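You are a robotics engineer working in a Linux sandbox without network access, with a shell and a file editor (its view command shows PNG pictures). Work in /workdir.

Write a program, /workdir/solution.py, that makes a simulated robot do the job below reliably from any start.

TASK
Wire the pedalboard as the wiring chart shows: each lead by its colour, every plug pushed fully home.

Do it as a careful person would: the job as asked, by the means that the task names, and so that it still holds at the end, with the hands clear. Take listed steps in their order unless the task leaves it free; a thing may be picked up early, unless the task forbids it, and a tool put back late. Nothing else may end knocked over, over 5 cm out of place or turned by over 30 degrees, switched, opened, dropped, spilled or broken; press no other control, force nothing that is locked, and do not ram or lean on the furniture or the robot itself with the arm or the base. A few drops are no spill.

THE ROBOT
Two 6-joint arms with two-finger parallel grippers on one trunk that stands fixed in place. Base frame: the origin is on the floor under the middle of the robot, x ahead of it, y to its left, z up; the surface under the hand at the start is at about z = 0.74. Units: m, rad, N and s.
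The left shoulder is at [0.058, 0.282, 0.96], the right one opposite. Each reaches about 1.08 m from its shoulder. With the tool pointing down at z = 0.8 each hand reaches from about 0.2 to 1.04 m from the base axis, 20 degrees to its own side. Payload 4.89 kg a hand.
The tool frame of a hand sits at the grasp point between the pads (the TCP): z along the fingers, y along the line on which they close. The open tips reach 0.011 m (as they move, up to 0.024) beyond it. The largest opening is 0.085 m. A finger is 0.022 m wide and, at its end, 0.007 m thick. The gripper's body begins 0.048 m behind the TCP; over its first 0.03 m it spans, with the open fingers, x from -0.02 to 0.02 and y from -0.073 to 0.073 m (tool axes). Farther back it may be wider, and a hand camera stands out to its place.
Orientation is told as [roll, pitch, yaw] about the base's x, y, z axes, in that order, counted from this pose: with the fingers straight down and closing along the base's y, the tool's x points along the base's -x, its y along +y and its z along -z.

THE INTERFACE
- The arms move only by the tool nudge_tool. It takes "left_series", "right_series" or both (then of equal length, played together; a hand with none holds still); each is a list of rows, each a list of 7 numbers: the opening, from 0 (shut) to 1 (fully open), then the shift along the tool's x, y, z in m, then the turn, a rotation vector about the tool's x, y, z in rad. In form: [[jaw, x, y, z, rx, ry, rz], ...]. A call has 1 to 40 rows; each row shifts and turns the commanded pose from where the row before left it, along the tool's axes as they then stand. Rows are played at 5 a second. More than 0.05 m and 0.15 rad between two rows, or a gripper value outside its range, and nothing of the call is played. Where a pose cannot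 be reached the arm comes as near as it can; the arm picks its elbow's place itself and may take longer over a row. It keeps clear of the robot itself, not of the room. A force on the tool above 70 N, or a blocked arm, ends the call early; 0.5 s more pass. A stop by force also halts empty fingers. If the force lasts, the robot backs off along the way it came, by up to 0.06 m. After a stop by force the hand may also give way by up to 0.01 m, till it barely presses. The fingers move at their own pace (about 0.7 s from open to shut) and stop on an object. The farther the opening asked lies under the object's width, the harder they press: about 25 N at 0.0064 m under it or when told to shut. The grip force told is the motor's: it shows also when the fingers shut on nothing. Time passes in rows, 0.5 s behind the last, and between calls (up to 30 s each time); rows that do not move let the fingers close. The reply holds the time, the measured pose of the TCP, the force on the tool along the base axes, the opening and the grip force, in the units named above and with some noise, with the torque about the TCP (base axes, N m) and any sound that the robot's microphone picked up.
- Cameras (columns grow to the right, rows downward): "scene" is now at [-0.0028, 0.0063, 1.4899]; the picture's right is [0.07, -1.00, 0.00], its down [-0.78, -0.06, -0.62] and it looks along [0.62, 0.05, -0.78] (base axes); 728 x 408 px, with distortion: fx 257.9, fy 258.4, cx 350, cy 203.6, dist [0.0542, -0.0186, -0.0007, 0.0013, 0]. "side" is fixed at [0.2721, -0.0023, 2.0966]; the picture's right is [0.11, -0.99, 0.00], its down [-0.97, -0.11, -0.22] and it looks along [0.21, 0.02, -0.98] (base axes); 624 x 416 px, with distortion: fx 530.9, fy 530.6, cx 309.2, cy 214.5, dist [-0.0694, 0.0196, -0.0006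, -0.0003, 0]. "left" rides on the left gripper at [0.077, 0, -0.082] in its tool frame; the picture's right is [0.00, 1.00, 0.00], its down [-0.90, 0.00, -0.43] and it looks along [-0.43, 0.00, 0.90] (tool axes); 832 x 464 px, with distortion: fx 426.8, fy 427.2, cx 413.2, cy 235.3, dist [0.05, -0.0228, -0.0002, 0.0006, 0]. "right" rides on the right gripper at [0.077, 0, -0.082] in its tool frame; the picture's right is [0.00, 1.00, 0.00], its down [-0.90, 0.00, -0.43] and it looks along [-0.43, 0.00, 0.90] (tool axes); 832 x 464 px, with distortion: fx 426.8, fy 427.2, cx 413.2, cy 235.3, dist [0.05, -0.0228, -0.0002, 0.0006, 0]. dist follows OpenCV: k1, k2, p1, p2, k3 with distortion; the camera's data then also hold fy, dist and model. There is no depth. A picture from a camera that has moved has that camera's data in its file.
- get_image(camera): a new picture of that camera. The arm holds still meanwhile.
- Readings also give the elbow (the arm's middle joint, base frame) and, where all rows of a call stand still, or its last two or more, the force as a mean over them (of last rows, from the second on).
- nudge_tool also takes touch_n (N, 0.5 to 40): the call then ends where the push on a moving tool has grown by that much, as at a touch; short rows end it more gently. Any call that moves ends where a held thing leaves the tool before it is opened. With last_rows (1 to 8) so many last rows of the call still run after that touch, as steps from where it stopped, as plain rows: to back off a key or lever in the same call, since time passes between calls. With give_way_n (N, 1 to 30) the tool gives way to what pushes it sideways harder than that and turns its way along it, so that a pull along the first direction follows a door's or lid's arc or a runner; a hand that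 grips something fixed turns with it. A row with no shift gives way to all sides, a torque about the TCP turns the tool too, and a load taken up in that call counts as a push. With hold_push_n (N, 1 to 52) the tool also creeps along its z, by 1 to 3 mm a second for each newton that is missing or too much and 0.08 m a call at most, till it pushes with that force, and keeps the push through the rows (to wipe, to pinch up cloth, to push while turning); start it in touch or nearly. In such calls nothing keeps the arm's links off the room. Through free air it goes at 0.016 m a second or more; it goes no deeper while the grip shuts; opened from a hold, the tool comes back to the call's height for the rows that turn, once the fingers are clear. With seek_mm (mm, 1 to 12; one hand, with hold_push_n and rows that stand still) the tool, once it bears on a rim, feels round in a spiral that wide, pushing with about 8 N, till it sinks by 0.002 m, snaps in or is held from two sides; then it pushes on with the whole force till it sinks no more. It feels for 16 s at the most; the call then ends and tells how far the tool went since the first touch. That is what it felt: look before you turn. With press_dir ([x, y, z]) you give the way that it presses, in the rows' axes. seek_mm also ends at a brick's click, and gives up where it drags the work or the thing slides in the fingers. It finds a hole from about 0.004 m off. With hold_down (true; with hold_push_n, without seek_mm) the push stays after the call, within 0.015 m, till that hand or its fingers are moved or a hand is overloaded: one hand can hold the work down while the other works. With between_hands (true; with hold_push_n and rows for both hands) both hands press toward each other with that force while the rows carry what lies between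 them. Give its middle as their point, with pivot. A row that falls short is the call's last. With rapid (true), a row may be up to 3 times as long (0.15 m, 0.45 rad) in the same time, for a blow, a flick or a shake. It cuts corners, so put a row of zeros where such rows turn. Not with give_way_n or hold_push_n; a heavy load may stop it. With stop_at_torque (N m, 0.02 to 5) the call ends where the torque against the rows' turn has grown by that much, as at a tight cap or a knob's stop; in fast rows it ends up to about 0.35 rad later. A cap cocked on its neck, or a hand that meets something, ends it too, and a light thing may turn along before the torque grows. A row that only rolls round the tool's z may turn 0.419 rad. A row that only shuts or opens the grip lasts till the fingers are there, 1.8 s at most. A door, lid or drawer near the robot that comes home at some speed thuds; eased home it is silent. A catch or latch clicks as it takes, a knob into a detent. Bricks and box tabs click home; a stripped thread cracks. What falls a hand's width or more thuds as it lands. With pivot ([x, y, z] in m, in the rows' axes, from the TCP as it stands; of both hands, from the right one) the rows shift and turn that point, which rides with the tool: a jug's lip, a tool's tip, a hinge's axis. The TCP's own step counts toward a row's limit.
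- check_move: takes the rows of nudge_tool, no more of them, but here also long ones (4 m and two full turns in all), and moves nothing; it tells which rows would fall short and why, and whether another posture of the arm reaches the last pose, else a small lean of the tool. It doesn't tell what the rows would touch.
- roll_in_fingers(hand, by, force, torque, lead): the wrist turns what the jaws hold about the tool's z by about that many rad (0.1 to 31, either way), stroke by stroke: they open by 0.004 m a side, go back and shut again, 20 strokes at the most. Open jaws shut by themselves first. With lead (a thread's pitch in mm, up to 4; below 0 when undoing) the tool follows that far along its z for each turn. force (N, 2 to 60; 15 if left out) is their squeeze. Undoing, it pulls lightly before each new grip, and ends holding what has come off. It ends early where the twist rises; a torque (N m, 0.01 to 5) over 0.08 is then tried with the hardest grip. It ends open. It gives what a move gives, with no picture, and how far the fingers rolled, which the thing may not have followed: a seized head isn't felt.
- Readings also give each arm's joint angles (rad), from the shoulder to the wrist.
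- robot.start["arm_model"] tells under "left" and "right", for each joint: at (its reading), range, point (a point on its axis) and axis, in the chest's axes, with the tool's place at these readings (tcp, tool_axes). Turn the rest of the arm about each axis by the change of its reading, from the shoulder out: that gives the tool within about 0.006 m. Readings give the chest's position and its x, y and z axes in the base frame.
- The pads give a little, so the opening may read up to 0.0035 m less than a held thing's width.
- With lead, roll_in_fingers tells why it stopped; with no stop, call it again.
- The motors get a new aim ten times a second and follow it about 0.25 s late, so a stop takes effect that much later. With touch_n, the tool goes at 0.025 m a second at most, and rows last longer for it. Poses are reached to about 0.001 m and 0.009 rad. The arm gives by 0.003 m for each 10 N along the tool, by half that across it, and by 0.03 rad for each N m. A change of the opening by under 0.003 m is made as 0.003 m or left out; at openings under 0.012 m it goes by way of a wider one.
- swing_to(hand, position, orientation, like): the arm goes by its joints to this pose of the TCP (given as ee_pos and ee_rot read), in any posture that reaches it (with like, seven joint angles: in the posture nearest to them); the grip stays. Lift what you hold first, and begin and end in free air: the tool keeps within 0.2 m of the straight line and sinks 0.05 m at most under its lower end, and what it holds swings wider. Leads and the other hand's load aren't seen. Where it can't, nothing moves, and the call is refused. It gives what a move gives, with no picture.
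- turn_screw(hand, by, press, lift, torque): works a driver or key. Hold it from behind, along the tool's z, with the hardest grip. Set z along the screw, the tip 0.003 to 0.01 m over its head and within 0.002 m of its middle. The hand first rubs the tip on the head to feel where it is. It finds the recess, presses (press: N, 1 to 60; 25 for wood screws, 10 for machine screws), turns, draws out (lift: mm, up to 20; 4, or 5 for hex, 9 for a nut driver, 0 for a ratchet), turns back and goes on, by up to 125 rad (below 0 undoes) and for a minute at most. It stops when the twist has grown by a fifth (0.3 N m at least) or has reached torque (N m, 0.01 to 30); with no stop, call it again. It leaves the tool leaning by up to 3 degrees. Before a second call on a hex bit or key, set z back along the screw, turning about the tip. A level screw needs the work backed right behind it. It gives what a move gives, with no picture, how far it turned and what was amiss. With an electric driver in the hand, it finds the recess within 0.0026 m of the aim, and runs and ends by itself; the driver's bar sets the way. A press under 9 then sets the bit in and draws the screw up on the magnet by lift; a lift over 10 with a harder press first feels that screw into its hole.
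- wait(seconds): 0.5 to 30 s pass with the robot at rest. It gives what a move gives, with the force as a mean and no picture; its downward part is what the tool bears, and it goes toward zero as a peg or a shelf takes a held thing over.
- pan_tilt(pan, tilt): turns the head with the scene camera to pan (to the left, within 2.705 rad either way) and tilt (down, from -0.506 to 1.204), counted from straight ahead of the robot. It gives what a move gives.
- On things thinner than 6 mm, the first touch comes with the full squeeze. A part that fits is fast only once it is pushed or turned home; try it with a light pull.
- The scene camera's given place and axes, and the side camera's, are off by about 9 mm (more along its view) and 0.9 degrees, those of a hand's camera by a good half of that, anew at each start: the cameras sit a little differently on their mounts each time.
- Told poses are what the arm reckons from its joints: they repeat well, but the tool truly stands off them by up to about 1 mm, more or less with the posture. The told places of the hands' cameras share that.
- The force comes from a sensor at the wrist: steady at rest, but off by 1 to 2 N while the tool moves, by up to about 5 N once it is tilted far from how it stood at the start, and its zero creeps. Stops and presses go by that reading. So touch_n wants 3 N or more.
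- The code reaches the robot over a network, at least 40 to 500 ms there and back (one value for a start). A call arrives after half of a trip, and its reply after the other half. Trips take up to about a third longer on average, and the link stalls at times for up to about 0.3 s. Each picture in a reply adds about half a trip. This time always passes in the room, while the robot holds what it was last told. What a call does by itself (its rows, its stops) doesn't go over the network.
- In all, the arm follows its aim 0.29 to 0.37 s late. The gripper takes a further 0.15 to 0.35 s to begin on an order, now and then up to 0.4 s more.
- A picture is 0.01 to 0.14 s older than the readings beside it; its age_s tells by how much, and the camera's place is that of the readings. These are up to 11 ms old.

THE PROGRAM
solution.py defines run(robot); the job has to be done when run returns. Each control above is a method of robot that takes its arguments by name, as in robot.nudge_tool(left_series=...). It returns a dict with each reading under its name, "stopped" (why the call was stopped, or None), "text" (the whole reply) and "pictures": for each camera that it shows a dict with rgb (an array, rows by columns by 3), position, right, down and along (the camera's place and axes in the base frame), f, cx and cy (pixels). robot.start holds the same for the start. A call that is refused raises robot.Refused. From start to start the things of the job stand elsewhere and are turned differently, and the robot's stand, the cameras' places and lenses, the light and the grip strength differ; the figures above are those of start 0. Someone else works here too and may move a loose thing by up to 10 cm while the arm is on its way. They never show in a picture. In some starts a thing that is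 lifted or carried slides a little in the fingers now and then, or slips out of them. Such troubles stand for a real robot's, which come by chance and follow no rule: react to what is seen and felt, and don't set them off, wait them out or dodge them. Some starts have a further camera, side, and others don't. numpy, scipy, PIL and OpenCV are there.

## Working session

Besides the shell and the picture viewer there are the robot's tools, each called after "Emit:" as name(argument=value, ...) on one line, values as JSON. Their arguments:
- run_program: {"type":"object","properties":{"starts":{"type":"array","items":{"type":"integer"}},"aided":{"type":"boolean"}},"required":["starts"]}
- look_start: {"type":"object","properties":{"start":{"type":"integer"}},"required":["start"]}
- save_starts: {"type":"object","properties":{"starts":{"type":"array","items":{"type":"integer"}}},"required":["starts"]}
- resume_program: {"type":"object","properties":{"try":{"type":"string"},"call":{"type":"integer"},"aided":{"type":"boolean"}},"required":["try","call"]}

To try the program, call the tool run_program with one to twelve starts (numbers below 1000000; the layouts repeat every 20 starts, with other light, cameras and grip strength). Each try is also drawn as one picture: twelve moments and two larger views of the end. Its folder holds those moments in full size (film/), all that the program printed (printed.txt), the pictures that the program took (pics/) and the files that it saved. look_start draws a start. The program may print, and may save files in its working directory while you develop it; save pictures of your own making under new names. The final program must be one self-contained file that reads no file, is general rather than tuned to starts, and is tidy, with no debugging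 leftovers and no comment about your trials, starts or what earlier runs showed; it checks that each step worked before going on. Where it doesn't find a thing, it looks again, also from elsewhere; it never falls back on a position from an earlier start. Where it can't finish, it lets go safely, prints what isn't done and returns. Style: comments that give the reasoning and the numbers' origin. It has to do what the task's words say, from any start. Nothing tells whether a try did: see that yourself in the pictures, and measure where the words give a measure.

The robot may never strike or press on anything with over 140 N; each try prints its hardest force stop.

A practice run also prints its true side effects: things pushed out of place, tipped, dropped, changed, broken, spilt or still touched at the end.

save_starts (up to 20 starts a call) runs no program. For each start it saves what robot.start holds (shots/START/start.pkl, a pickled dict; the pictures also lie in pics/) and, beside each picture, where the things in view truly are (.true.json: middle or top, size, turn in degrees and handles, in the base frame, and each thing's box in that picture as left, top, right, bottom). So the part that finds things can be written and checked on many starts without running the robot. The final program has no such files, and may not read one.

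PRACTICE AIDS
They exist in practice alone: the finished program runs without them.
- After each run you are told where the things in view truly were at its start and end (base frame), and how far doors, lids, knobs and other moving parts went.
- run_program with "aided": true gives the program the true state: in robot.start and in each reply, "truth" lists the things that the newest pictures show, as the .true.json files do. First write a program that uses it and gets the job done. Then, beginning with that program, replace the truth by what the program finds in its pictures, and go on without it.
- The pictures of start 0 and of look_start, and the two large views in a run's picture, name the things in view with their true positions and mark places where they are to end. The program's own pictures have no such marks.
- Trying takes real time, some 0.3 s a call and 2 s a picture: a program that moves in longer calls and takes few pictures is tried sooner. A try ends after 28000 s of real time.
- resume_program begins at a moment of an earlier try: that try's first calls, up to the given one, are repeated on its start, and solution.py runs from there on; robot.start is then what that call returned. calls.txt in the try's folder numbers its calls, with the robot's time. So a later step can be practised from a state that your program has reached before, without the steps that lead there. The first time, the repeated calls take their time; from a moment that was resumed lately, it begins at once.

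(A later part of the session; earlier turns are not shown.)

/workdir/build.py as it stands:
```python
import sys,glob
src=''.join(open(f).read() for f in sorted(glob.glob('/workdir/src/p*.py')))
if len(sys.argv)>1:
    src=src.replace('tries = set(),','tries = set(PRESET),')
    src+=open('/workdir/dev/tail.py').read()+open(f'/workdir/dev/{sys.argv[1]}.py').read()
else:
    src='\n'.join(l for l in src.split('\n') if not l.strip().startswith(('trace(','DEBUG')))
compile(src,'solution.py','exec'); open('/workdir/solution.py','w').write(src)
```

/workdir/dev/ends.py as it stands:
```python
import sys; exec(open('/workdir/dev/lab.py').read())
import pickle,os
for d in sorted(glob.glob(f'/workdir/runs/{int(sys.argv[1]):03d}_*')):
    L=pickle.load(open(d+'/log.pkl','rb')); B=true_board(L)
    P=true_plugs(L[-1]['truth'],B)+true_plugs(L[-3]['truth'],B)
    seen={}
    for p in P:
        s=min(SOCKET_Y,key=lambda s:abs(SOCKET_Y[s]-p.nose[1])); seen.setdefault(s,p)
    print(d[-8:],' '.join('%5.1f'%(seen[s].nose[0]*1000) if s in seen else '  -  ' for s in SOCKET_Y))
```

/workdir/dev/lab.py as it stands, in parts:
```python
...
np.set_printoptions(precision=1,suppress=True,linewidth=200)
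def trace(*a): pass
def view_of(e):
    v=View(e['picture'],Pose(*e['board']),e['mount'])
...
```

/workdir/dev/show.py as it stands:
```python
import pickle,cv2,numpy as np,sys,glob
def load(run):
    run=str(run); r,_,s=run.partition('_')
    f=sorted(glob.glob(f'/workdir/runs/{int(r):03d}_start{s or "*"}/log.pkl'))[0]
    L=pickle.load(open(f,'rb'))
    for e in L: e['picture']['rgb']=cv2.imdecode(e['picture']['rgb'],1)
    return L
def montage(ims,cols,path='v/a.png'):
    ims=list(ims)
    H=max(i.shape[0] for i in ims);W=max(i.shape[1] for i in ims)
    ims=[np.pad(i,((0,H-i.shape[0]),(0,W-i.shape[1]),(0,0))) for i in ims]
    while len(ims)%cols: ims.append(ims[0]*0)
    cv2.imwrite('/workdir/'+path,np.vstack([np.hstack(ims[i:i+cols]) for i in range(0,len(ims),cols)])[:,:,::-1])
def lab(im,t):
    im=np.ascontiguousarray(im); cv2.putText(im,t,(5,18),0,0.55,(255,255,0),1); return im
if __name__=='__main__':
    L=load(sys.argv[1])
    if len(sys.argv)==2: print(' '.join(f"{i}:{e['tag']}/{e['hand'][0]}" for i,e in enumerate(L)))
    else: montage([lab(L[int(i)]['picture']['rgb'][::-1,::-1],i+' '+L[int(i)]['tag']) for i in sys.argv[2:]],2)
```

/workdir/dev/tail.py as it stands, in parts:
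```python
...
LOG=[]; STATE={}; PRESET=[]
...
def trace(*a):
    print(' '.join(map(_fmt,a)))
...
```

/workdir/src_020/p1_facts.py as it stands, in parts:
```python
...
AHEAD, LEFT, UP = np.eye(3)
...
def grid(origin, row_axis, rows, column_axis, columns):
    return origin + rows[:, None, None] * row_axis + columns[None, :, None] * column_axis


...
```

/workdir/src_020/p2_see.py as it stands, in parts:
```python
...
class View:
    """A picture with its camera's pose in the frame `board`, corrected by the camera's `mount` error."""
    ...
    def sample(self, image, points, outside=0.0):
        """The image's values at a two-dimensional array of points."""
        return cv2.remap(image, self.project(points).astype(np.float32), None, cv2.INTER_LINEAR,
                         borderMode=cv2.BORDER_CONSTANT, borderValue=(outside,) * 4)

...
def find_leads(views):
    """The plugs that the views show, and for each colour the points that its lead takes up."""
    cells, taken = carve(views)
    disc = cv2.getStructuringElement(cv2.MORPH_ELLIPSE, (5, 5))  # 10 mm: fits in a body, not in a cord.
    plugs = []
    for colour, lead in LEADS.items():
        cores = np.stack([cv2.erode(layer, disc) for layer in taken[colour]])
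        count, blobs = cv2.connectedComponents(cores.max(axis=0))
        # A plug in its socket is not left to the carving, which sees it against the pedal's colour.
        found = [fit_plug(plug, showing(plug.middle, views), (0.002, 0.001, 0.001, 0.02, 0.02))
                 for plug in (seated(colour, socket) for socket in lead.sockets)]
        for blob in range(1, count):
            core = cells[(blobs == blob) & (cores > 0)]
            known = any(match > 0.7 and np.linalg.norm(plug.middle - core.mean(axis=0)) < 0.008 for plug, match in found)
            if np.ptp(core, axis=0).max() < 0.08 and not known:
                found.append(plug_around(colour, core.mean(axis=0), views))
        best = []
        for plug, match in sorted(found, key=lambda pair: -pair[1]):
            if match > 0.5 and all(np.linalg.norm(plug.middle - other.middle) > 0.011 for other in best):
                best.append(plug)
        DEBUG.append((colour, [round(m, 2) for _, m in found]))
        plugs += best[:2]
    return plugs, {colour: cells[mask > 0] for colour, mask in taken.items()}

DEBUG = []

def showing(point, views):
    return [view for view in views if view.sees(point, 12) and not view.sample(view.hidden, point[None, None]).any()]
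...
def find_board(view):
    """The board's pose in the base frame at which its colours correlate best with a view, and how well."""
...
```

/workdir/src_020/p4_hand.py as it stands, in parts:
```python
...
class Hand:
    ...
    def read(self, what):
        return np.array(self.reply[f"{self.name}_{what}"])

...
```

Emit:
run_program(starts=[28,68,88,92,86,60,78,44,21,25,29,30])

```text
start 28: the program ran to its end; ended at 995 s after 503 calls; force stops 0; side effects: none; picture: runs/021_start28/film.png
truly, at the start (base frame, m): yellow lead middle [0.639, 0.133, 0.743]; yellow plug middle [0.694, 0.242, 0.746], turned -56.0 degrees; yellow plug middle [0.761, 0.142, 0.746], turned -56.0 degrees; red lead middle [0.642, -0.152, 0.743]; red plug middle [0.743, -0.067, 0.747], turned -78.0 degrees; red plug middle [0.769, -0.185, 0.747], turned -78.0 degrees; white lead middle [0.68, -0.205, 0.744]; white plug middle [0.776, -0.129, 0.746], turned -81.0 degrees; white plug middle [0.795, -0.248, 0.746], turned -82.0 degrees; blue lead middle [0.553, -0.266, 0.74]; blue plug middle [0.652, -0.181, 0.747], turned -77.0 degrees; blue plug middle [0.68, -0.296, 0.747], turned -76.0 degrees
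truly, at the end (base frame, m): yellow lead middle [0.715, 0.043, 0.76]; yellow plug middle [0.82, 0.08, 0.781], turned -90.0 degrees; yellow plug middle [0.82, 0.007, 0.781], turned -90.0 degrees; red lead middle [0.724, 0.003, 0.765]; red plug middle [0.826, 0.12, 0.781], turned -90.0 degrees; red plug middle [0.826, -0.111, 0.781], turned -90.0 degrees; white lead middle [0.715, -0.097, 0.761]; white plug middle [0.82, -0.041, 0.781], turned -90.0 degrees; white plug middle [0.82, -0.15, 0.781], turned -90.0 degrees; blue lead middle [0.711, -0.233, 0.76]; blue plug middle [0.826, -0.189, 0.781], turned -90.0 degrees; blue plug middle [0.826, -0.273, 0.781], turned -90.0 degrees
 pull 3 1.027 [-17.3  46.9   0. ] [-17.3  46.9   0. ] 0 |  press r@918 0.0067 | All eight plugs are home.

start 68: the program ran to its end; ended at 833 s after 464 calls; force stops 0; side effects: none; picture: runs/021_start68/film.png
truly, at the start (base frame, m): yellow lead middle [0.639, 0.133, 0.743]; yellow plug middle [0.694, 0.242, 0.746], turned -56.0 degrees; yellow plug middle [0.761, 0.143, 0.746], turned -56.0 degrees; red lead middle [0.643, -0.151, 0.743]; red plug middle [0.743, -0.067, 0.747], turned -77.0 degrees; red plug middle [0.769, -0.185, 0.747], turned -78.0 degrees; white lead middle [0.68, -0.205, 0.744]; white plug middle [0.776, -0.129, 0.746], turned -81.0 degrees; white plug middle [0.795, -0.248, 0.746], turned -82.0 degrees; blue lead middle [0.553, -0.266, 0.74]; blue plug middle [0.652, -0.18, 0.747], turned -77.0 degrees; blue plug middle [0.68, -0.296, 0.747], turned -76.0 degrees
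truly, at the end (base frame, m): yellow lead middle [0.715, 0.046, 0.759]; yellow plug middle [0.82, 0.08, 0.781], turned -90.0 degrees; yellow plug middle [0.82, 0.007, 0.781], turned -90.0 degrees; red lead middle [0.725, 0.003, 0.764]; red plug middle [0.826, 0.12, 0.781], turned -90.0 degrees; red plug middle [0.826, -0.111, 0.781], turned -90.0 degrees; white lead middle [0.715, -0.094, 0.761]; white plug middle [0.82, -0.041, 0.781], turned -90.0 degrees; white plug middle [0.82, -0.15, 0.781], turned -90.0 degrees; blue lead middle [0.711, -0.232, 0.76]; blue plug middle [0.826, -0.189, 0.781], turned -90.0 degrees; blue plug middle [0.826, -0.273, 0.781], turned -90.0 degrees
 pull 4 0.8755 [-29.1  40.6   0. ] [-29.1  40.6   0. ] 0.005556 | All eight plugs are home.

start 88: the program ran to its end; ended at 728 s after 458 calls; force stops 0; side effects: none; picture: runs/021_start88/film.png
truly, at the start (base frame, m): yellow lead middle [0.639, 0.133, 0.743]; yellow plug middle [0.694, 0.242, 0.746], turned -56.0 degrees; yellow plug middle [0.761, 0.142, 0.746], turned -56.0 degrees; red lead middle [0.642, -0.152, 0.743]; red plug middle [0.743, -0.067, 0.747], turned -78.0 degrees; red plug middle [0.769, -0.185, 0.747], turned -78.0 degrees; white lead middle [0.68, -0.205, 0.744]; white plug middle [0.776, -0.129, 0.746], turned -81.0 degrees; white plug middle [0.795, -0.248, 0.746], turned -82.0 degrees; blue lead middle [0.553, -0.266, 0.74]; blue plug middle [0.652, -0.181, 0.747], turned -77.0 degrees; blue plug middle [0.68, -0.296, 0.747], turned -76.0 degrees
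truly, at the end (base frame, m): yellow lead middle [0.715, 0.046, 0.76]; yellow plug middle [0.82, 0.08, 0.781], turned -90.0 degrees; yellow plug middle [0.82, 0.007, 0.781], turned -90.0 degrees; red lead middle [0.724, 0.002, 0.766]; red plug middle [0.826, 0.12, 0.781], turned -90.0 degrees; red plug middle [0.826, -0.111, 0.781], turned -90.0 degrees; white lead middle [0.715, -0.096, 0.761]; white plug middle [0.82, -0.041, 0.781], turned -90.0 degrees; white plug middle [0.82, -0.15, 0.781], turned -90.0 degrees; blue lead middle [0.711, -0.232, 0.76]; blue plug middle [0.826, -0.189, 0.781], turned -90.0 degrees; blue plug middle [0.826, -0.273, 0.781], turned -90.0 degrees
 pull 4 0.9666 [-25.9  42.8   0. ] [-25.9  42.8   0. ] 0 | All eight plugs are home.

start 92: the program ran to its end; ended at 737 s after 429 calls; force stops 0; side effects: none; picture: runs/021_start92/film.png
truly, at the start (base frame, m): yellow lead middle [0.607, 0.113, 0.743]; yellow plug middle [0.723, 0.153, 0.746], turned -100.0 degrees; yellow plug middle [0.702, 0.036, 0.746], turned -101.0 degrees; red lead middle [0.663, 0.054, 0.743]; red plug middle [0.784, 0.103, 0.747], turned -95.0 degrees; red plug middle [0.773, -0.017, 0.747], turned -95.0 degrees; white lead middle [0.681, -0.15, 0.744]; white plug middle [0.765, -0.06, 0.746], turned -72.0 degrees; white plug middle [0.801, -0.176, 0.746], turned -73.0 degrees; blue lead middle [0.631, -0.248, 0.743]; blue plug middle [0.762, -0.251, 0.747], turned -120.0 degrees; blue plug middle [0.705, -0.358, 0.747], turned -120.0 degrees
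truly, at the end (base frame, m): yellow lead middle [0.765, 0.092, 0.761]; yellow plug middle [0.87, 0.13, 0.781], turned -90.0 degrees; yellow plug middle [0.87, 0.057, 0.781], turned -90.0 degrees; red lead middle [0.776, 0.055, 0.759]; red plug middle [0.876, 0.17, 0.781], turned -90.0 degrees; red plug middle [0.876, -0.061, 0.781], turned -90.0 degrees; white lead middle [0.767, -0.063, 0.763]; white plug middle [0.87, 0.009, 0.781], turned -90.0 degrees; white plug middle [0.87, -0.1, 0.781], turned -90.0 degrees; blue lead middle [0.761, -0.174, 0.761]; blue plug middle [0.876, -0.139, 0.781], turned -90.0 degrees; blue plug middle [0.876, -0.223, 0.781], turned -90.0 degrees
All eight plugs are home.

start 86: the program ran to its end; ended at 825 s after 462 calls; force stops 0; side effects: none; picture: runs/021_start86/film.png
truly, at the start (base frame, m): yellow lead middle [0.618, 0.361, 0.743]; yellow plug middle [0.726, 0.419, 0.746], turned -91.0 degrees; yellow plug middle [0.724, 0.299, 0.746], turned -91.0 degrees; red lead middle [0.541, -0.027, 0.744]; red plug middle [0.625, 0.072, 0.747], turned -67.0 degrees; red plug middle [0.672, -0.036, 0.747], turned -69.0 degrees; white lead middle [0.618, -0.021, 0.743]; white plug middle [0.731, 0.026, 0.746], turned -96.0 degrees; white plug middle [0.717, -0.091, 0.746], turned -95.0 degrees; blue lead middle [0.638, -0.285, 0.743]; blue plug middle [0.722, -0.184, 0.747], turned -67.0 degrees; blue plug middle [0.768, -0.295, 0.747], turned -67.0 degrees
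truly, at the end (base frame, m): yellow lead middle [0.665, 0.194, 0.76]; yellow plug middle [0.77, 0.23, 0.781], turned -90.0 degrees; yellow plug middle [0.77, 0.157, 0.781], turned -90.0 degrees; red lead middle [0.674, 0.154, 0.766]; red plug middle [0.776, 0.27, 0.781], turned -90.0 degrees; red plug middle [0.776, 0.039, 0.781], turned -90.0 degrees; white lead middle [0.665, 0.056, 0.76]; white plug middle [0.77, 0.109, 0.781], turned -90.0 degrees; white plug middle [0.77, 0.0, 0.781], turned -90.0 degrees; blue lead middle [0.661, -0.08, 0.761]; blue plug middle [0.776, -0.039, 0.781], turned -90.0 degrees; blue plug middle [0.776, -0.123, 0.781], turned -90.0 degrees; flannel middle [0.718, -0.652, 0.764], its own corners [[0.757, -0.652, 0.741], [0.712, -0.742, 0.741], [0.688, -0.685, 0.741], [0.706, -0.507, 0.741]], 23% lying open
 pull 5 1.021 [-21.7  45.1   0. ] [-21.7  45.1   0. ] 0 | All eight plugs are home.

start 60: the program ran to its end; ended at 726 s after 446 calls; force stops 0; side effects: none; picture: runs/021_start60/film.png
truly, at the start (base frame, m): yellow lead middle [0.537, 0.137, 0.743]; yellow plug middle [0.645, 0.197, 0.746], turned -90.0 degrees; yellow plug middle [0.642, 0.077, 0.746], turned -91.0 degrees; red lead middle [0.49, 0.078, 0.744]; red plug middle [0.609, 0.139, 0.747], turned -84.0 degrees; red plug middle [0.606, 0.021, 0.747], turned -91.0 degrees; white lead middle [0.448, 0.072, 0.745]; white plug middle [0.567, 0.099, 0.746], turned -106.0 degrees; white plug middle [0.533, -0.02, 0.746], turned -111.0 degrees; blue lead middle [0.503, -0.178, 0.743]; blue plug middle [0.61, -0.102, 0.747], turned -82.0 degrees; blue plug middle [0.626, -0.221, 0.747], turned -82.0 degrees
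truly, at the end (base frame, m): yellow lead middle [0.578, 0.114, 0.762]; yellow plug middle [0.67, 0.18, 0.781], turned -90.0 degrees; yellow plug middle [0.67, 0.107, 0.781], turned -90.0 degrees; red lead middle [0.575, 0.104, 0.762]; red plug middle [0.676, 0.22, 0.781], turned -90.0 degrees; red plug middle [0.676, -0.011, 0.781], turned -90.0 degrees; white lead middle [0.565, 0.003, 0.761]; white plug middle [0.67, 0.059, 0.781], turned -90.0 degrees; white plug middle [0.67, -0.05, 0.781], turned -90.0 degrees; blue lead middle [0.561, -0.131, 0.76]; blue plug middle [0.676, -0.089, 0.781], turned -90.0 degrees; blue plug middle [0.676, -0.173, 0.781], turned -90.0 degrees; flannel middle [0.618, -0.702, 0.764], its own corners [[0.657, -0.702, 0.741], [0.612, -0.792, 0.741], [0.588, -0.735, 0.741], [0.606, -0.557, 0.741]], 23% lying open
All eight plugs are home.

start 78: the program ran to its end; ended at 786 s after 466 calls; force stops 0; side effects: none; picture: runs/021_start78/film.png
truly, at the start (base frame, m): yellow lead middle [0.523, 0.235, 0.743]; yellow plug middle [0.633, 0.29, 0.746], turned -93.0 degrees; yellow plug middle [0.627, 0.17, 0.746], turned -93.0 degrees; red lead middle [0.485, 0.061, 0.744]; red plug middle [0.613, 0.088, 0.747], turned -105.0 degrees; red plug middle [0.582, -0.028, 0.747], turned -107.0 degrees; white lead middle [0.558, 0.002, 0.743]; white plug middle [0.674, 0.041, 0.746], turned -100.0 degrees; white plug middle [0.652, -0.077, 0.746], turned -101.0 degrees; blue lead middle [0.571, -0.261, 0.743]; blue plug middle [0.651, -0.157, 0.747], turned -65.0 degrees; blue plug middle [0.702, -0.265, 0.747], turned -65.0 degrees
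truly, at the end (base frame, m): yellow lead middle [0.615, 0.192, 0.76]; yellow plug middle [0.72, 0.23, 0.781], turned -90.0 degrees; yellow plug middle [0.72, 0.157, 0.781], turned -90.0 degrees; red lead middle [0.624, 0.154, 0.766]; red plug middle [0.726, 0.27, 0.781], turned -90.0 degrees; red plug middle [0.726, 0.039, 0.781], turned -90.0 degrees; white lead middle [0.617, 0.062, 0.763]; white plug middle [0.72, 0.109, 0.781], turned -90.0 degrees; white plug middle [0.72, 0.0, 0.781], turned -90.0 degrees; blue lead middle [0.611, -0.081, 0.761]; blue plug middle [0.726, -0.039, 0.781], turned -90.0 degrees; blue plug middle [0.726, -0.123, 0.781], turned -90.0 degrees; flannel middle [0.668, -0.652, 0.764], its own corners [[0.707, -0.652, 0.741], [0.662, -0.742, 0.741], [0.638, -0.685, 0.741], [0.656, -0.507, 0.741]], 23% lying open
 pull 8 1.561 [-85.7 -27.4   0. ] [-85.5 -18.    0. ] 0 | All eight plugs are home.

start 44: the program ran to its end; ended at 775 s after 431 calls; force stops 0; side effects: none; picture: runs/021_start44/film.png
truly, at the start (base frame, m): yellow lead middle [0.652, -0.006, 0.744]; yellow plug middle [0.719, 0.09, 0.746], turned -69.0 degrees; yellow plug middle [0.78, -0.016, 0.746], turned -65.0 degrees; red lead middle [0.641, -0.013, 0.743]; red plug middle [0.759, 0.05, 0.747], turned -87.0 degrees; red plug middle [0.757, -0.07, 0.747], turned -88.0 degrees; white lead middle [0.611, -0.141, 0.743]; white plug middle [0.729, -0.108, 0.746], turned -103.0 degrees; white plug middle [0.701, -0.225, 0.746], turned -103.0 degrees; blue lead middle [0.669, -0.35, 0.743]; blue plug middle [0.78, -0.28, 0.747], turned -85.0 degrees; blue plug middle [0.79, -0.399, 0.747], turned -85.0 degrees
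truly, at the end (base frame, m): yellow lead middle [0.715, 0.048, 0.761]; yellow plug middle [0.82, 0.08, 0.781], turned -90.0 degrees; yellow plug middle [0.82, 0.007, 0.781], turned -90.0 degrees; red lead middle [0.726, -0.002, 0.765]; red plug middle [0.826, 0.12, 0.781], turned -90.0 degrees; red plug middle [0.826, -0.111, 0.781], turned -90.0 degrees; white lead middle [0.715, -0.097, 0.76]; white plug middle [0.82, -0.041, 0.781], turned -90.0 degrees; white plug middle [0.82, -0.15, 0.781], turned -90.0 degrees; blue lead middle [0.711, -0.23, 0.761]; blue plug middle [0.826, -0.189, 0.781], turned -90.0 degrees; blue plug middle [0.826, -0.273, 0.781], turned -90.0 degrees
All eight plugs are home.

start 21: the program ran to its end; ended at 679 s after 434 calls; force stops 0; side effects: none; picture: runs/021_start21/film.png
truly, at the start (base frame, m): yellow lead middle [0.567, 0.175, 0.742]; yellow plug middle [0.628, 0.281, 0.746], turned -59.0 degrees; yellow plug middle [0.689, 0.178, 0.746], turned -59.0 degrees; red lead middle [0.655, 0.078, 0.743]; red plug middle [0.776, 0.128, 0.747], turned -95.0 degrees; red plug middle [0.766, 0.009, 0.747], turned -95.0 degrees; white lead middle [0.617, -0.083, 0.743]; white plug middle [0.73, -0.034, 0.746], turned -96.0 degrees; white plug middle [0.717, -0.154, 0.746], turned -96.0 degrees; blue lead middle [0.625, -0.15, 0.744]; blue plug middle [0.743, -0.1, 0.747], turned -94.0 degrees; blue plug middle [0.739, -0.22, 0.747], turned -95.0 degrees
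truly, at the end (base frame, m): yellow lead middle [0.715, 0.141, 0.761]; yellow plug middle [0.82, 0.18, 0.781], turned -90.0 degrees; yellow plug middle [0.82, 0.107, 0.781], turned -90.0 degrees; red lead middle [0.726, 0.105, 0.76]; red plug middle [0.826, 0.22, 0.781], turned -90.0 degrees; red plug middle [0.826, -0.011, 0.781], turned -90.0 degrees; white lead middle [0.718, -0.013, 0.762]; white plug middle [0.82, 0.059, 0.781], turned -90.0 degrees; white plug middle [0.82, -0.05, 0.781], turned -90.0 degrees; blue lead middle [0.711, -0.126, 0.762]; blue plug middle [0.826, -0.089, 0.781], turned -90.0 degrees; blue plug middle [0.826, -0.173, 0.781], turned -90.0 degrees
All eight plugs are home.

start 25: the program ran to its end; ended at 908 s after 439 calls; force stops 0; side effects: none; picture: runs/021_start25/film.png
truly, at the start (base frame, m): yellow lead middle [0.452, 0.432, 0.743]; yellow plug middle [0.573, 0.412, 0.746], turned -129.0 degrees; yellow plug middle [0.498, 0.318, 0.746], turned -129.0 degrees; red lead middle [0.452, 0.185, 0.743]; red plug middle [0.572, 0.238, 0.747], turned -93.0 degrees; red plug middle [0.566, 0.118, 0.747], turned -94.0 degrees; white lead middle [0.462, 0.16, 0.744]; white plug middle [0.583, 0.18, 0.746], turned -110.0 degrees; white plug middle [0.542, 0.068, 0.746], turned -110.0 degrees; blue lead middle [0.42, -0.094, 0.742]; blue plug middle [0.531, -0.025, 0.747], turned -85.0 degrees; blue plug middle [0.541, -0.143, 0.747], turned -85.0 degrees
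truly, at the end (base frame, m): yellow lead middle [0.565, 0.241, 0.761]; yellow plug middle [0.67, 0.28, 0.781], turned -90.0 degrees; yellow plug middle [0.67, 0.207, 0.781], turned -90.0 degrees; red lead middle [0.576, 0.205, 0.76]; red plug middle [0.676, 0.32, 0.781], turned -90.0 degrees; red plug middle [0.676, 0.089, 0.781], turned -90.0 degrees; white lead middle [0.565, 0.103, 0.76]; white plug middle [0.67, 0.159, 0.781], turned -90.0 degrees; white plug middle [0.67, 0.05, 0.781], turned -90.0 degrees; blue lead middle [0.561, -0.03, 0.761]; blue plug middle [0.676, 0.011, 0.781], turned -90.0 degrees; blue plug middle [0.676, -0.073, 0.781], turned -90.0 degrees; flannel middle [0.618, -0.602, 0.764], its own corners [[0.657, -0.602, 0.741], [0.612, -0.692, 0.741], [0.588, -0.635, 0.741], [0.606, -0.457, 0.741]], 23% lying open
All eight plugs are home.

start 29: the program ran to its end; ended at 717 s after 459 calls; force stops 0; side effects: none; picture: runs/021_start29/film.png
truly, at the start (base frame, m): yellow lead middle [0.388, 0.077, 0.737]; yellow plug middle [0.461, 0.18, 0.746], turned -65.0 degrees; yellow plug middle [0.509, 0.058, 0.746], turned -67.0 degrees; red lead middle [0.491, 0.074, 0.743]; red plug middle [0.611, 0.126, 0.747], turned -94.0 degrees; red plug middle [0.603, 0.006, 0.747], turned -94.0 degrees; white lead middle [0.523, -0.112, 0.743]; white plug middle [0.642, -0.083, 0.746], turned -105.0 degrees; white plug middle [0.61, -0.198, 0.746], turned -105.0 degrees; blue lead middle [0.468, -0.324, 0.743]; blue plug middle [0.587, -0.268, 0.747], turned -92.0 degrees; blue plug middle [0.583, -0.388, 0.747], turned -92.0 degrees
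truly, at the end (base frame, m): yellow lead middle [0.565, 0.095, 0.761]; yellow plug middle [0.67, 0.13, 0.781], turned -90.0 degrees; yellow plug middle [0.67, 0.057, 0.781], turned -90.0 degrees; red lead middle [0.576, 0.055, 0.759]; red plug middle [0.676, 0.17, 0.781], turned -90.0 degrees; red plug middle [0.676, -0.061, 0.781], turned -90.0 degrees; white lead middle [0.566, -0.042, 0.76]; white plug middle [0.67, 0.009, 0.781], turned -90.0 degrees; white plug middle [0.67, -0.1, 0.781], turned -90.0 degrees; blue lead middle [0.561, -0.18, 0.761]; blue plug middle [0.676, -0.139, 0.781], turned -90.0 degrees; blue plug middle [0.676, -0.223, 0.781], turned -90.0 degrees; flannel middle [0.618, -0.752, 0.764], its own corners [[0.657, -0.751, 0.741], [0.612, -0.841, 0.741], [0.588, -0.784, 0.741], [0.606, -0.607, 0.741]], 23% lying open
 pull 7 1.242 [-60.9  66.3   0. ] [-63.1  59.7   0. ] 0 | All eight plugs are home.

start 30: the program ran to its end; ended at 703 s after 429 calls; force stops 0; side effects: none; picture: runs/021_start30/film.png
truly, at the start (base frame, m): yellow lead middle [0.546, 0.272, 0.74]; yellow plug middle [0.65, 0.337, 0.746], turned -87.0 degrees; yellow plug middle [0.655, 0.218, 0.746], turned -87.0 degrees; red lead middle [0.656, 0.116, 0.743]; red plug middle [0.775, 0.171, 0.747], turned -93.0 degrees; red plug middle [0.77, 0.051, 0.747], turned -93.0 degrees; white lead middle [0.612, 0.043, 0.744]; white plug middle [0.704, 0.122, 0.746], turned -77.0 degrees; white plug middle [0.728, 0.006, 0.746], turned -79.0 degrees; blue lead middle [0.624, -0.193, 0.743]; blue plug middle [0.751, -0.158, 0.747], turned -102.0 degrees; blue plug middle [0.726, -0.276, 0.747], turned -102.0 degrees
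truly, at the end (base frame, m): yellow lead middle [0.715, 0.191, 0.761]; yellow plug middle [0.82, 0.23, 0.781], turned -90.0 degrees; yellow plug middle [0.82, 0.157, 0.781], turned -90.0 degrees; red lead middle [0.726, 0.155, 0.759]; red plug middle [0.826, 0.27, 0.781], turned -90.0 degrees; red plug middle [0.826, 0.039, 0.781], turned -90.0 degrees; white lead middle [0.715, 0.056, 0.761]; white plug middle [0.82, 0.109, 0.781], turned -90.0 degrees; white plug middle [0.82, 0.0, 0.781], turned -90.0 degrees; blue lead middle [0.711, -0.081, 0.761]; blue plug middle [0.826, -0.039, 0.781], turned -90.0 degrees; blue plug middle [0.826, -0.123, 0.781], turned -90.0 degrees; flannel middle [0.768, -0.652, 0.764], its own corners [[0.807, -0.652, 0.741], [0.762, -0.742, 0.741], [0.738, -0.685, 0.741], [0.756, -0.507, 0.741]], 23% lying open
All eight plugs are home.
```

```bash
cd /workdir; python3 dev/ends.py 21; python3 dev/stats.py 21; ls shots | head -30; ls shots/0 shots/0/pics; python3 -c "
import json,glob
print(open(glob.glob('shots/0/pics/*scene*.true.json')[0]).read()[:1500])"
```

```text
_start21   -     -     -     -     -     -     -     -  
_start25   -     -     -     -     -     -     -     -  
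_start28   -     -     -     -     -     -     -     -  
_start29   -     -     -     -     -     -     -     -  
_start30   -     -     -     -     -     -     -     -  
_start44   -     -     -     -     -     -     -     -  
_start60   -     -     -     -     -     -     -     -  
_start68   -     -     -     -     -     -     -     -  
_start78   -     -     -     -     -     -     -     -  
_start86   -     -     -     -     -     -     -     -  
_start88   -     -     -     -     -     -     -     -  
_start92   -     -     -     -     -     -     -     -  
021_start21 
021_start25 
021_start28 DRIVE OUT r@638 NOSNAP [-17.3, -0.5, 3.4, 0.7306] | DRIVE OUT r@638 NOSNAP [-16.9, 0.6, 3.5, 1.53] | DRIVE OUT r@638 NOSNAP [-13.7, 0.9, 0.6, 3.231] |  pull 3 1.027 [-17.3  46.9   0. ] [-17.3  46.9   0. ] 0 |  press r@918 0.0067
021_start29  pull 7 1.242 [-60.9  66.3   0. ] [-63.1  59.7   0. ] 0
021_start30 
021_start44 
021_start60 DRIVE 18 V r@538 rim 1.2 ready[0.6, 0.4] | SUPPLY 18 V l@625 moved [0.6923, 0.3, -0.6, 0.3, -0.0, 2.7]
021_start68  pull 4 0.8755 [-29.1  40.6   0. ] [-29.1  40.6   0. ] 0.005 | DRIVE OUT r@711 moved [0.7088, -0.3, -0.2, -0.4, -0.0, 3.6]
021_start78  pull 8 1.561 [-85.7 -27.4   0. ] [-85.5 -18.    0. ] 0
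021_start86  pull 5 1.021 [-21.7  45.1   0. ] [-21.7  45.1   0. ] 0
021_start88  pull 4 0.9666 [-25.9  42.8   0. ] [-25.9  42.8   0. ] 0 | DRIVE OUT r@555 moved [0.6697, -1.0, -0.2, -1.0, 0.1, 0.1]
021_start92 SUPPLY 9 V l@478 moved [0.6784, -1.1, -0.6, -1.1, -0.0, 2.6]
DC depths [1.2 3.4 4.1 4.6 4.6 4.6 4.7 4.7 4.7 4.8 4.8 4.9 5.  5. ] jack [11.6 12.9 15.3 15.5 18.2 18.4 18.8 18.8 18.9 18.9 18.9 18.9 18.9 19. ]
in 96 mean [ 0.   0.2 -2.9  0.   0.5] sd [0.2 0.3 0.4 0.3 0.4] min [-0.5 -0.6 -4.1 -0.9 -0.4] max [ 0.5  0.8 -2.2  0.8  2.3]
shove 97 mean [-19.4  -0.    3.1   0.4] sd [1.6 2.8 1.5 0.6] min [-26.6  -6.7  -1.1  -1. ] max [-13.7   5.4   7.9   3.2]
sight 97 mean [ 6.2 -0.  -0.2 -0.  -0.   0.6  0.  -0.   0. ] sd [0.9 0.3 0.4 0.3 0.3 0.7 0.1 0.1 0.1] min [ 4.  -1.1 -1.3 -1.1 -0.6 -1.  -0.2 -0.4 -0.3] max [8.  0.6 0.6 0.8 1.1 3.6 0.2 0.2 0.3]
pick 96 mean [ 0.1  0.  -0.1 -0.1 32.1] sd [0.4 0.5 1.  0.2 6. ] min [-0.8 -1.1 -1.9 -0.5 23.1] max [ 1.2  1.4  2.6  0.1 43.1]
check 96 mean [ 0.6 41.4  0.  -0.3  9. ] sd [0.3 0.4 0.3 0.7 0.3] min [-0.  40.3 -0.8 -2.6  8.1] max [ 1.1 42.2  0.7  1.4  9.6]
inspect [0.7236, 0.7261, 0.7592, 0.7882, 0.7918]
0
1
10
11
12
13
14
15
16
17
18
19
2
3
4
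5
6
7
8
9
shots/0:
pics
start.pkl

shots/0/pics:
000_left.json
000_left.png
000_left.true.json
000_right.json
000_right.png
000_right.true.json
000_scene.json
000_scene.png
000_scene.true.json
000_side.json
000_side.png
000_side.true.json
{"time_s": 0.0, "things": [{"name": "yellow lead", "centre": [0.537, 0.137, 0.743], "corners": [[0.496, 0.185, 0.742], [0.49, 0.094, 0.742], [0.622, 0.077, 0.746], [0.624, 0.197, 0.746]], "top_z": 0.746, "box": [308, 192, 345, 227]}, {"name": "yellow plug", "centre": [0.645, 0.197, 0.746], "size": [0.012, 0.012, 0.046], "yaw": -90.0, "tilt": 90, "foot_top_z": [0.74, 0.752], "box": [312, 183, 316, 192]}, {"name": "yellow plug", "centre": [0.642, 0.077, 0.746], "size": [0.012, 0.012, 0.046], "yaw": -91.0, "tilt": 90, "foot_top_z": [0.74, 0.752], "box": [343, 185, 347, 195]}, {"name": "red lead", "centre": [0.49, 0.078, 0.744], "corners": [[0.442, 0.112, 0.745], [0.439, 0.045, 0.742], [0.571, 0.021, 0.747], [0.574, 0.136, 0.747]], "top_z": 0.747, "box": [324, 203, 359, 239]}, {"name": "red plug", "centre": [0.609, 0.139, 0.747], "size": [0.014, 0.014, 0.074], "yaw": -84.0, "tilt": 90, "foot_top_z": [0.739, 0.755], "box": [326, 188, 329, 203]}, {"name": "red plug", "centre": [0.606, 0.021, 0.747], "size": [0.014, 0.014, 0.074], "yaw": -91.0, "tilt": 90, "foot_top_z": [0.74, 0.754], "box": [357, 190, 361, 205]}, {"name": "white lead", "centre": [0.448, 0.072, 0.745], "corners": [[0.39, 0.048, 0.742], [0.513, -0.012, 0.746], [0.547, 0.105, 0.746], [0.412, 0.126, 0.749]], "top_z": 0.751, "box": [323, 209, 367, 251]}, {"name": "white plug", "centre": [0.567, 0.099, 0.746], "size": [0.012, 0.012, 0.046], "yaw": -106.0, "tilt": 90, "foot_top_z": [0.739, 0.753], "box": [334, 200, 340, 2
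```

View /workdir/runs/021_start28/film.png

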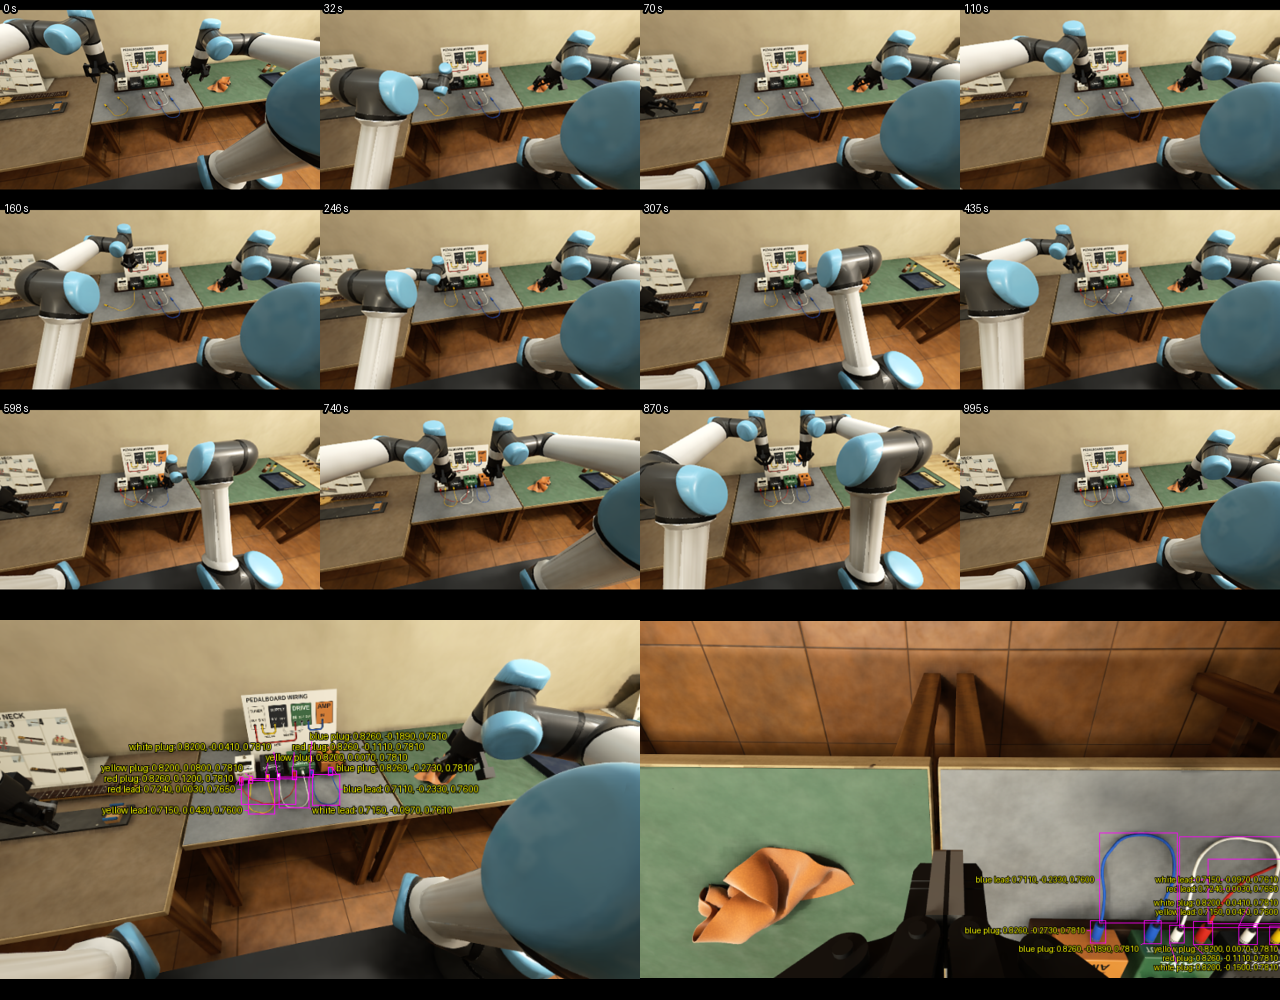

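```bash
cd /workdir; cat > /tmp/a.py <<'E'
exec(open('/workdir/dev/lab.py').read())
ims=[]
for s in range(20):
    S=pickle.load(open(f'shots/{s}/start.pkl','rb')) if 'pickle' in dir() else None
    v=View(S['pictures']['scene'])
    B,m=find_board(v)
    v=View(S['pictures']['scene'],B)
    im=v.sample(v.rgb,grid(0.21*AHEAD,UP,np.arange(0.36,-0.03,-0.0018),LEFT,np.arange(0.06,-0.52,-0.0018)))
    ims.append(lab(im,f'{s} {m:.2f}'))
montage(ims,5)
E
sed -i '1a import pickle' /tmp/a.py; python3 /tmp/a.py
```

```text
(no output)
```

View /workdir/v/a.png

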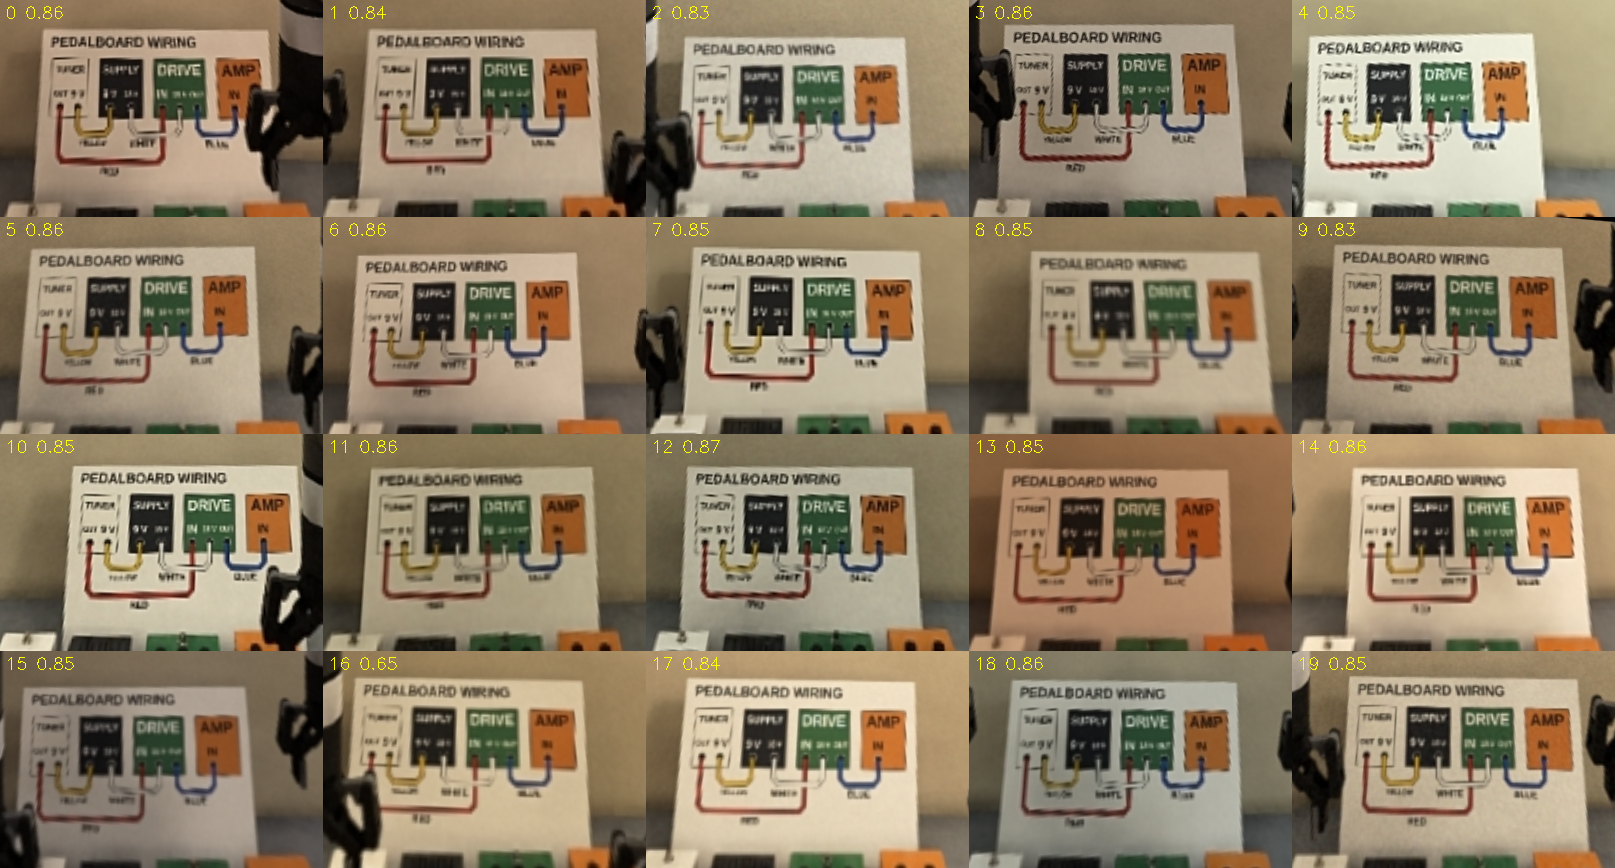

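```bash
cd /workdir; python3 - <<'E'
import re
p='src/p2_see.py'; s=open(p).read()
s=s.replace('''for colour, mask in taken.items()}

DEBUG = []

def showing''','''for colour, mask in taken.items()}


def showing''')
open(p,'w').write(s)
p='dev/tail.py'; s=open(p).read()
if 'DEBUG' not in s: s=s.replace('LOG=[];','DEBUG=[]; LOG=[];')
open(p,'w').write(s)
p='dev/lab.py'; s=open(p).read()
if 'DEBUG' not in s: s=s.replace('def trace(*a): pass','def trace(*a): pass\nDEBUG=[]')
open(p,'w').write(s)
E
python3 build.py; wc solution.py; awk 'length>120{print FILENAME": "FNR": "length}' solution.py; python3 -m pyflakes solution.py 2>&1 | head; python3 -m pycodestyle --max-line-length=120 solution.py 2>&1 | head; grep -n -i "trace\|debug\|_fmt\|start [0-9]\|trial\|truth\|open(" solution.py; python3 - <<'E'
import ast
t=ast.parse(open('/workdir/solution.py').read())
names=[n.id for n in ast.walk(t) if isinstance(n,ast.Name) and isinstance(n.ctx,ast.Load)]+[n.attr for n in ast.walk(t) if isinstance(n,ast.Attribute)]
for n in ast.walk(t):
    if isinstance(n,(ast.FunctionDef,ast.ClassDef)) and n.name not in names: print('unused def',n.name)
    if isinstance(n,ast.FunctionDef):
        st={m.id for m in ast.walk(n) if isinstance(m,ast.Name) and isinstance(m.ctx,ast.Store)}|{a.arg for a in n.args.args}
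        ld={m.id for m in ast.walk(n) if isinstance(m,ast.Name) and isinstance(m.ctx,ast.Load)}
        if st-ld-{'_'}: print(n.name,st-ld)
for n in t.body:
    if isinstance(n,ast.Assign):
        for m in ast.walk(n):
            if isinstance(m,ast.Name) and isinstance(m.ctx,ast.Store) and m.id not in names: print('unused const',m.id)
E
sed -n '1,400p' runs/021_start28/trace.txt | grep -n -A14 "^DRIVE OUT"
```

```text
 1113  7236 55428 solution.py
solution.py: 322: 121
python3.13: No module named pyflakes
python3.13: No module named pycodestyle
unused def run
unused def __init__
unused def __init__
unused def __init__
95:DRIVE OUT r@638 b[-129.1 -154.9   13.1] y47.6 t2.1
96-  rooms 2 [ 66  -7 -11] [ 66  -6 -10] [66 -1 -1]
97- inspect r@660 b[-128.4 -154.3   12.8] y48.0 t2.1 0.9342
98-  rooms 2 [ 66  -6 -11] [ 66  -7 -11] [66 -2 -2]
99-  entry [  4. -12.   0.] 6.27
100- pick r@673 [-0.   0.3 -0.1] 0.0139 25.5
101-  withdraw 40.23
102- sight r@686 0.5996 [-0.1  0.4 -0.1] [1.1 0.2] [0. 0. 0.]
103-  ready [-3.6  0.5 -0.3]
104-  entered [11.6  0.3 -0.6] [-1.7  0.3  0.4] 1.1
105-  shoved [ -34.9 -308.9   60. ] [-17.3  -0.5   3.4] False 0.7306
106-  shoved [ -34.1 -309.1   60.1] [-16.9   0.6   3.5] False 1.53
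107-  shoved [ -32.4 -308.9   60.1] [-13.7   0.9   0.6] False 3.231
108-  matches r[0.78, 0.68, 0.68] y[0.73, 0.7, 0.2] w[0.8, 0.63, 0.34, 0.03] b[0.88, 0.83]
109-round 8 6 [(28.4, 'SUPPLY 18 V'), (29.5, 'DRIVE OUT')]
--
131:DRIVE OUT r@885 b[  -3.2 -309.2   42.4] y-0.6 t0.9
132-  rooms 1 [ 6 74  9] [13 76  9] [13 77 11]
133- inspect r@906 b[  -2.9 -309.1   42.3] y-0.3 t0.5 0.8969
134-  entry [-0. -0.  0.] 24.85
135- press r@918 0.0067
136-  shoved [ -48.5 -308.6   55.4] [-26.6  -3.7   4.9] True -0.7197
137-  matches r[0.78, 0.69, 0.69] y[0.73, 0.7, 0.7, 0.23] w[0.8, 0.8, 0.33] b[0.88, 0.83]
138- check SUPPLY 9 V y[   0.6 -113.    40.7] y-0.0 t0.1 0.876 0.3078
139- check TUNER 9 V y[  0.5 -39.9  40.7] y-0.1 t-0.2 0.8848 0.2705
140- check SUPPLY 18 V w[   0.3 -161.    41.2] y-0.2 t-0.5 0.8083 0.3366
141- check TUNER OUT r[ 0.4  0.2 40.9] y0.4 t-0.2 0.8881 0.2942
142- check AMP IN b[   0.4 -393.4   41.6] y0.2 t1.0 0.9338 0.5738
143- check DRIVE 18 V w[   0.2 -270.3   41.8] y0.1 t-0.5 0.8547 0.5034
144- check DRIVE IN r[   0.1 -231.4   42.1] y-0.0 t-0.3 0.9003 0.633
145- check DRIVE OUT b[   0.3 -309.3   41.6] y-0.4 t1.2 0.91 0.558
```

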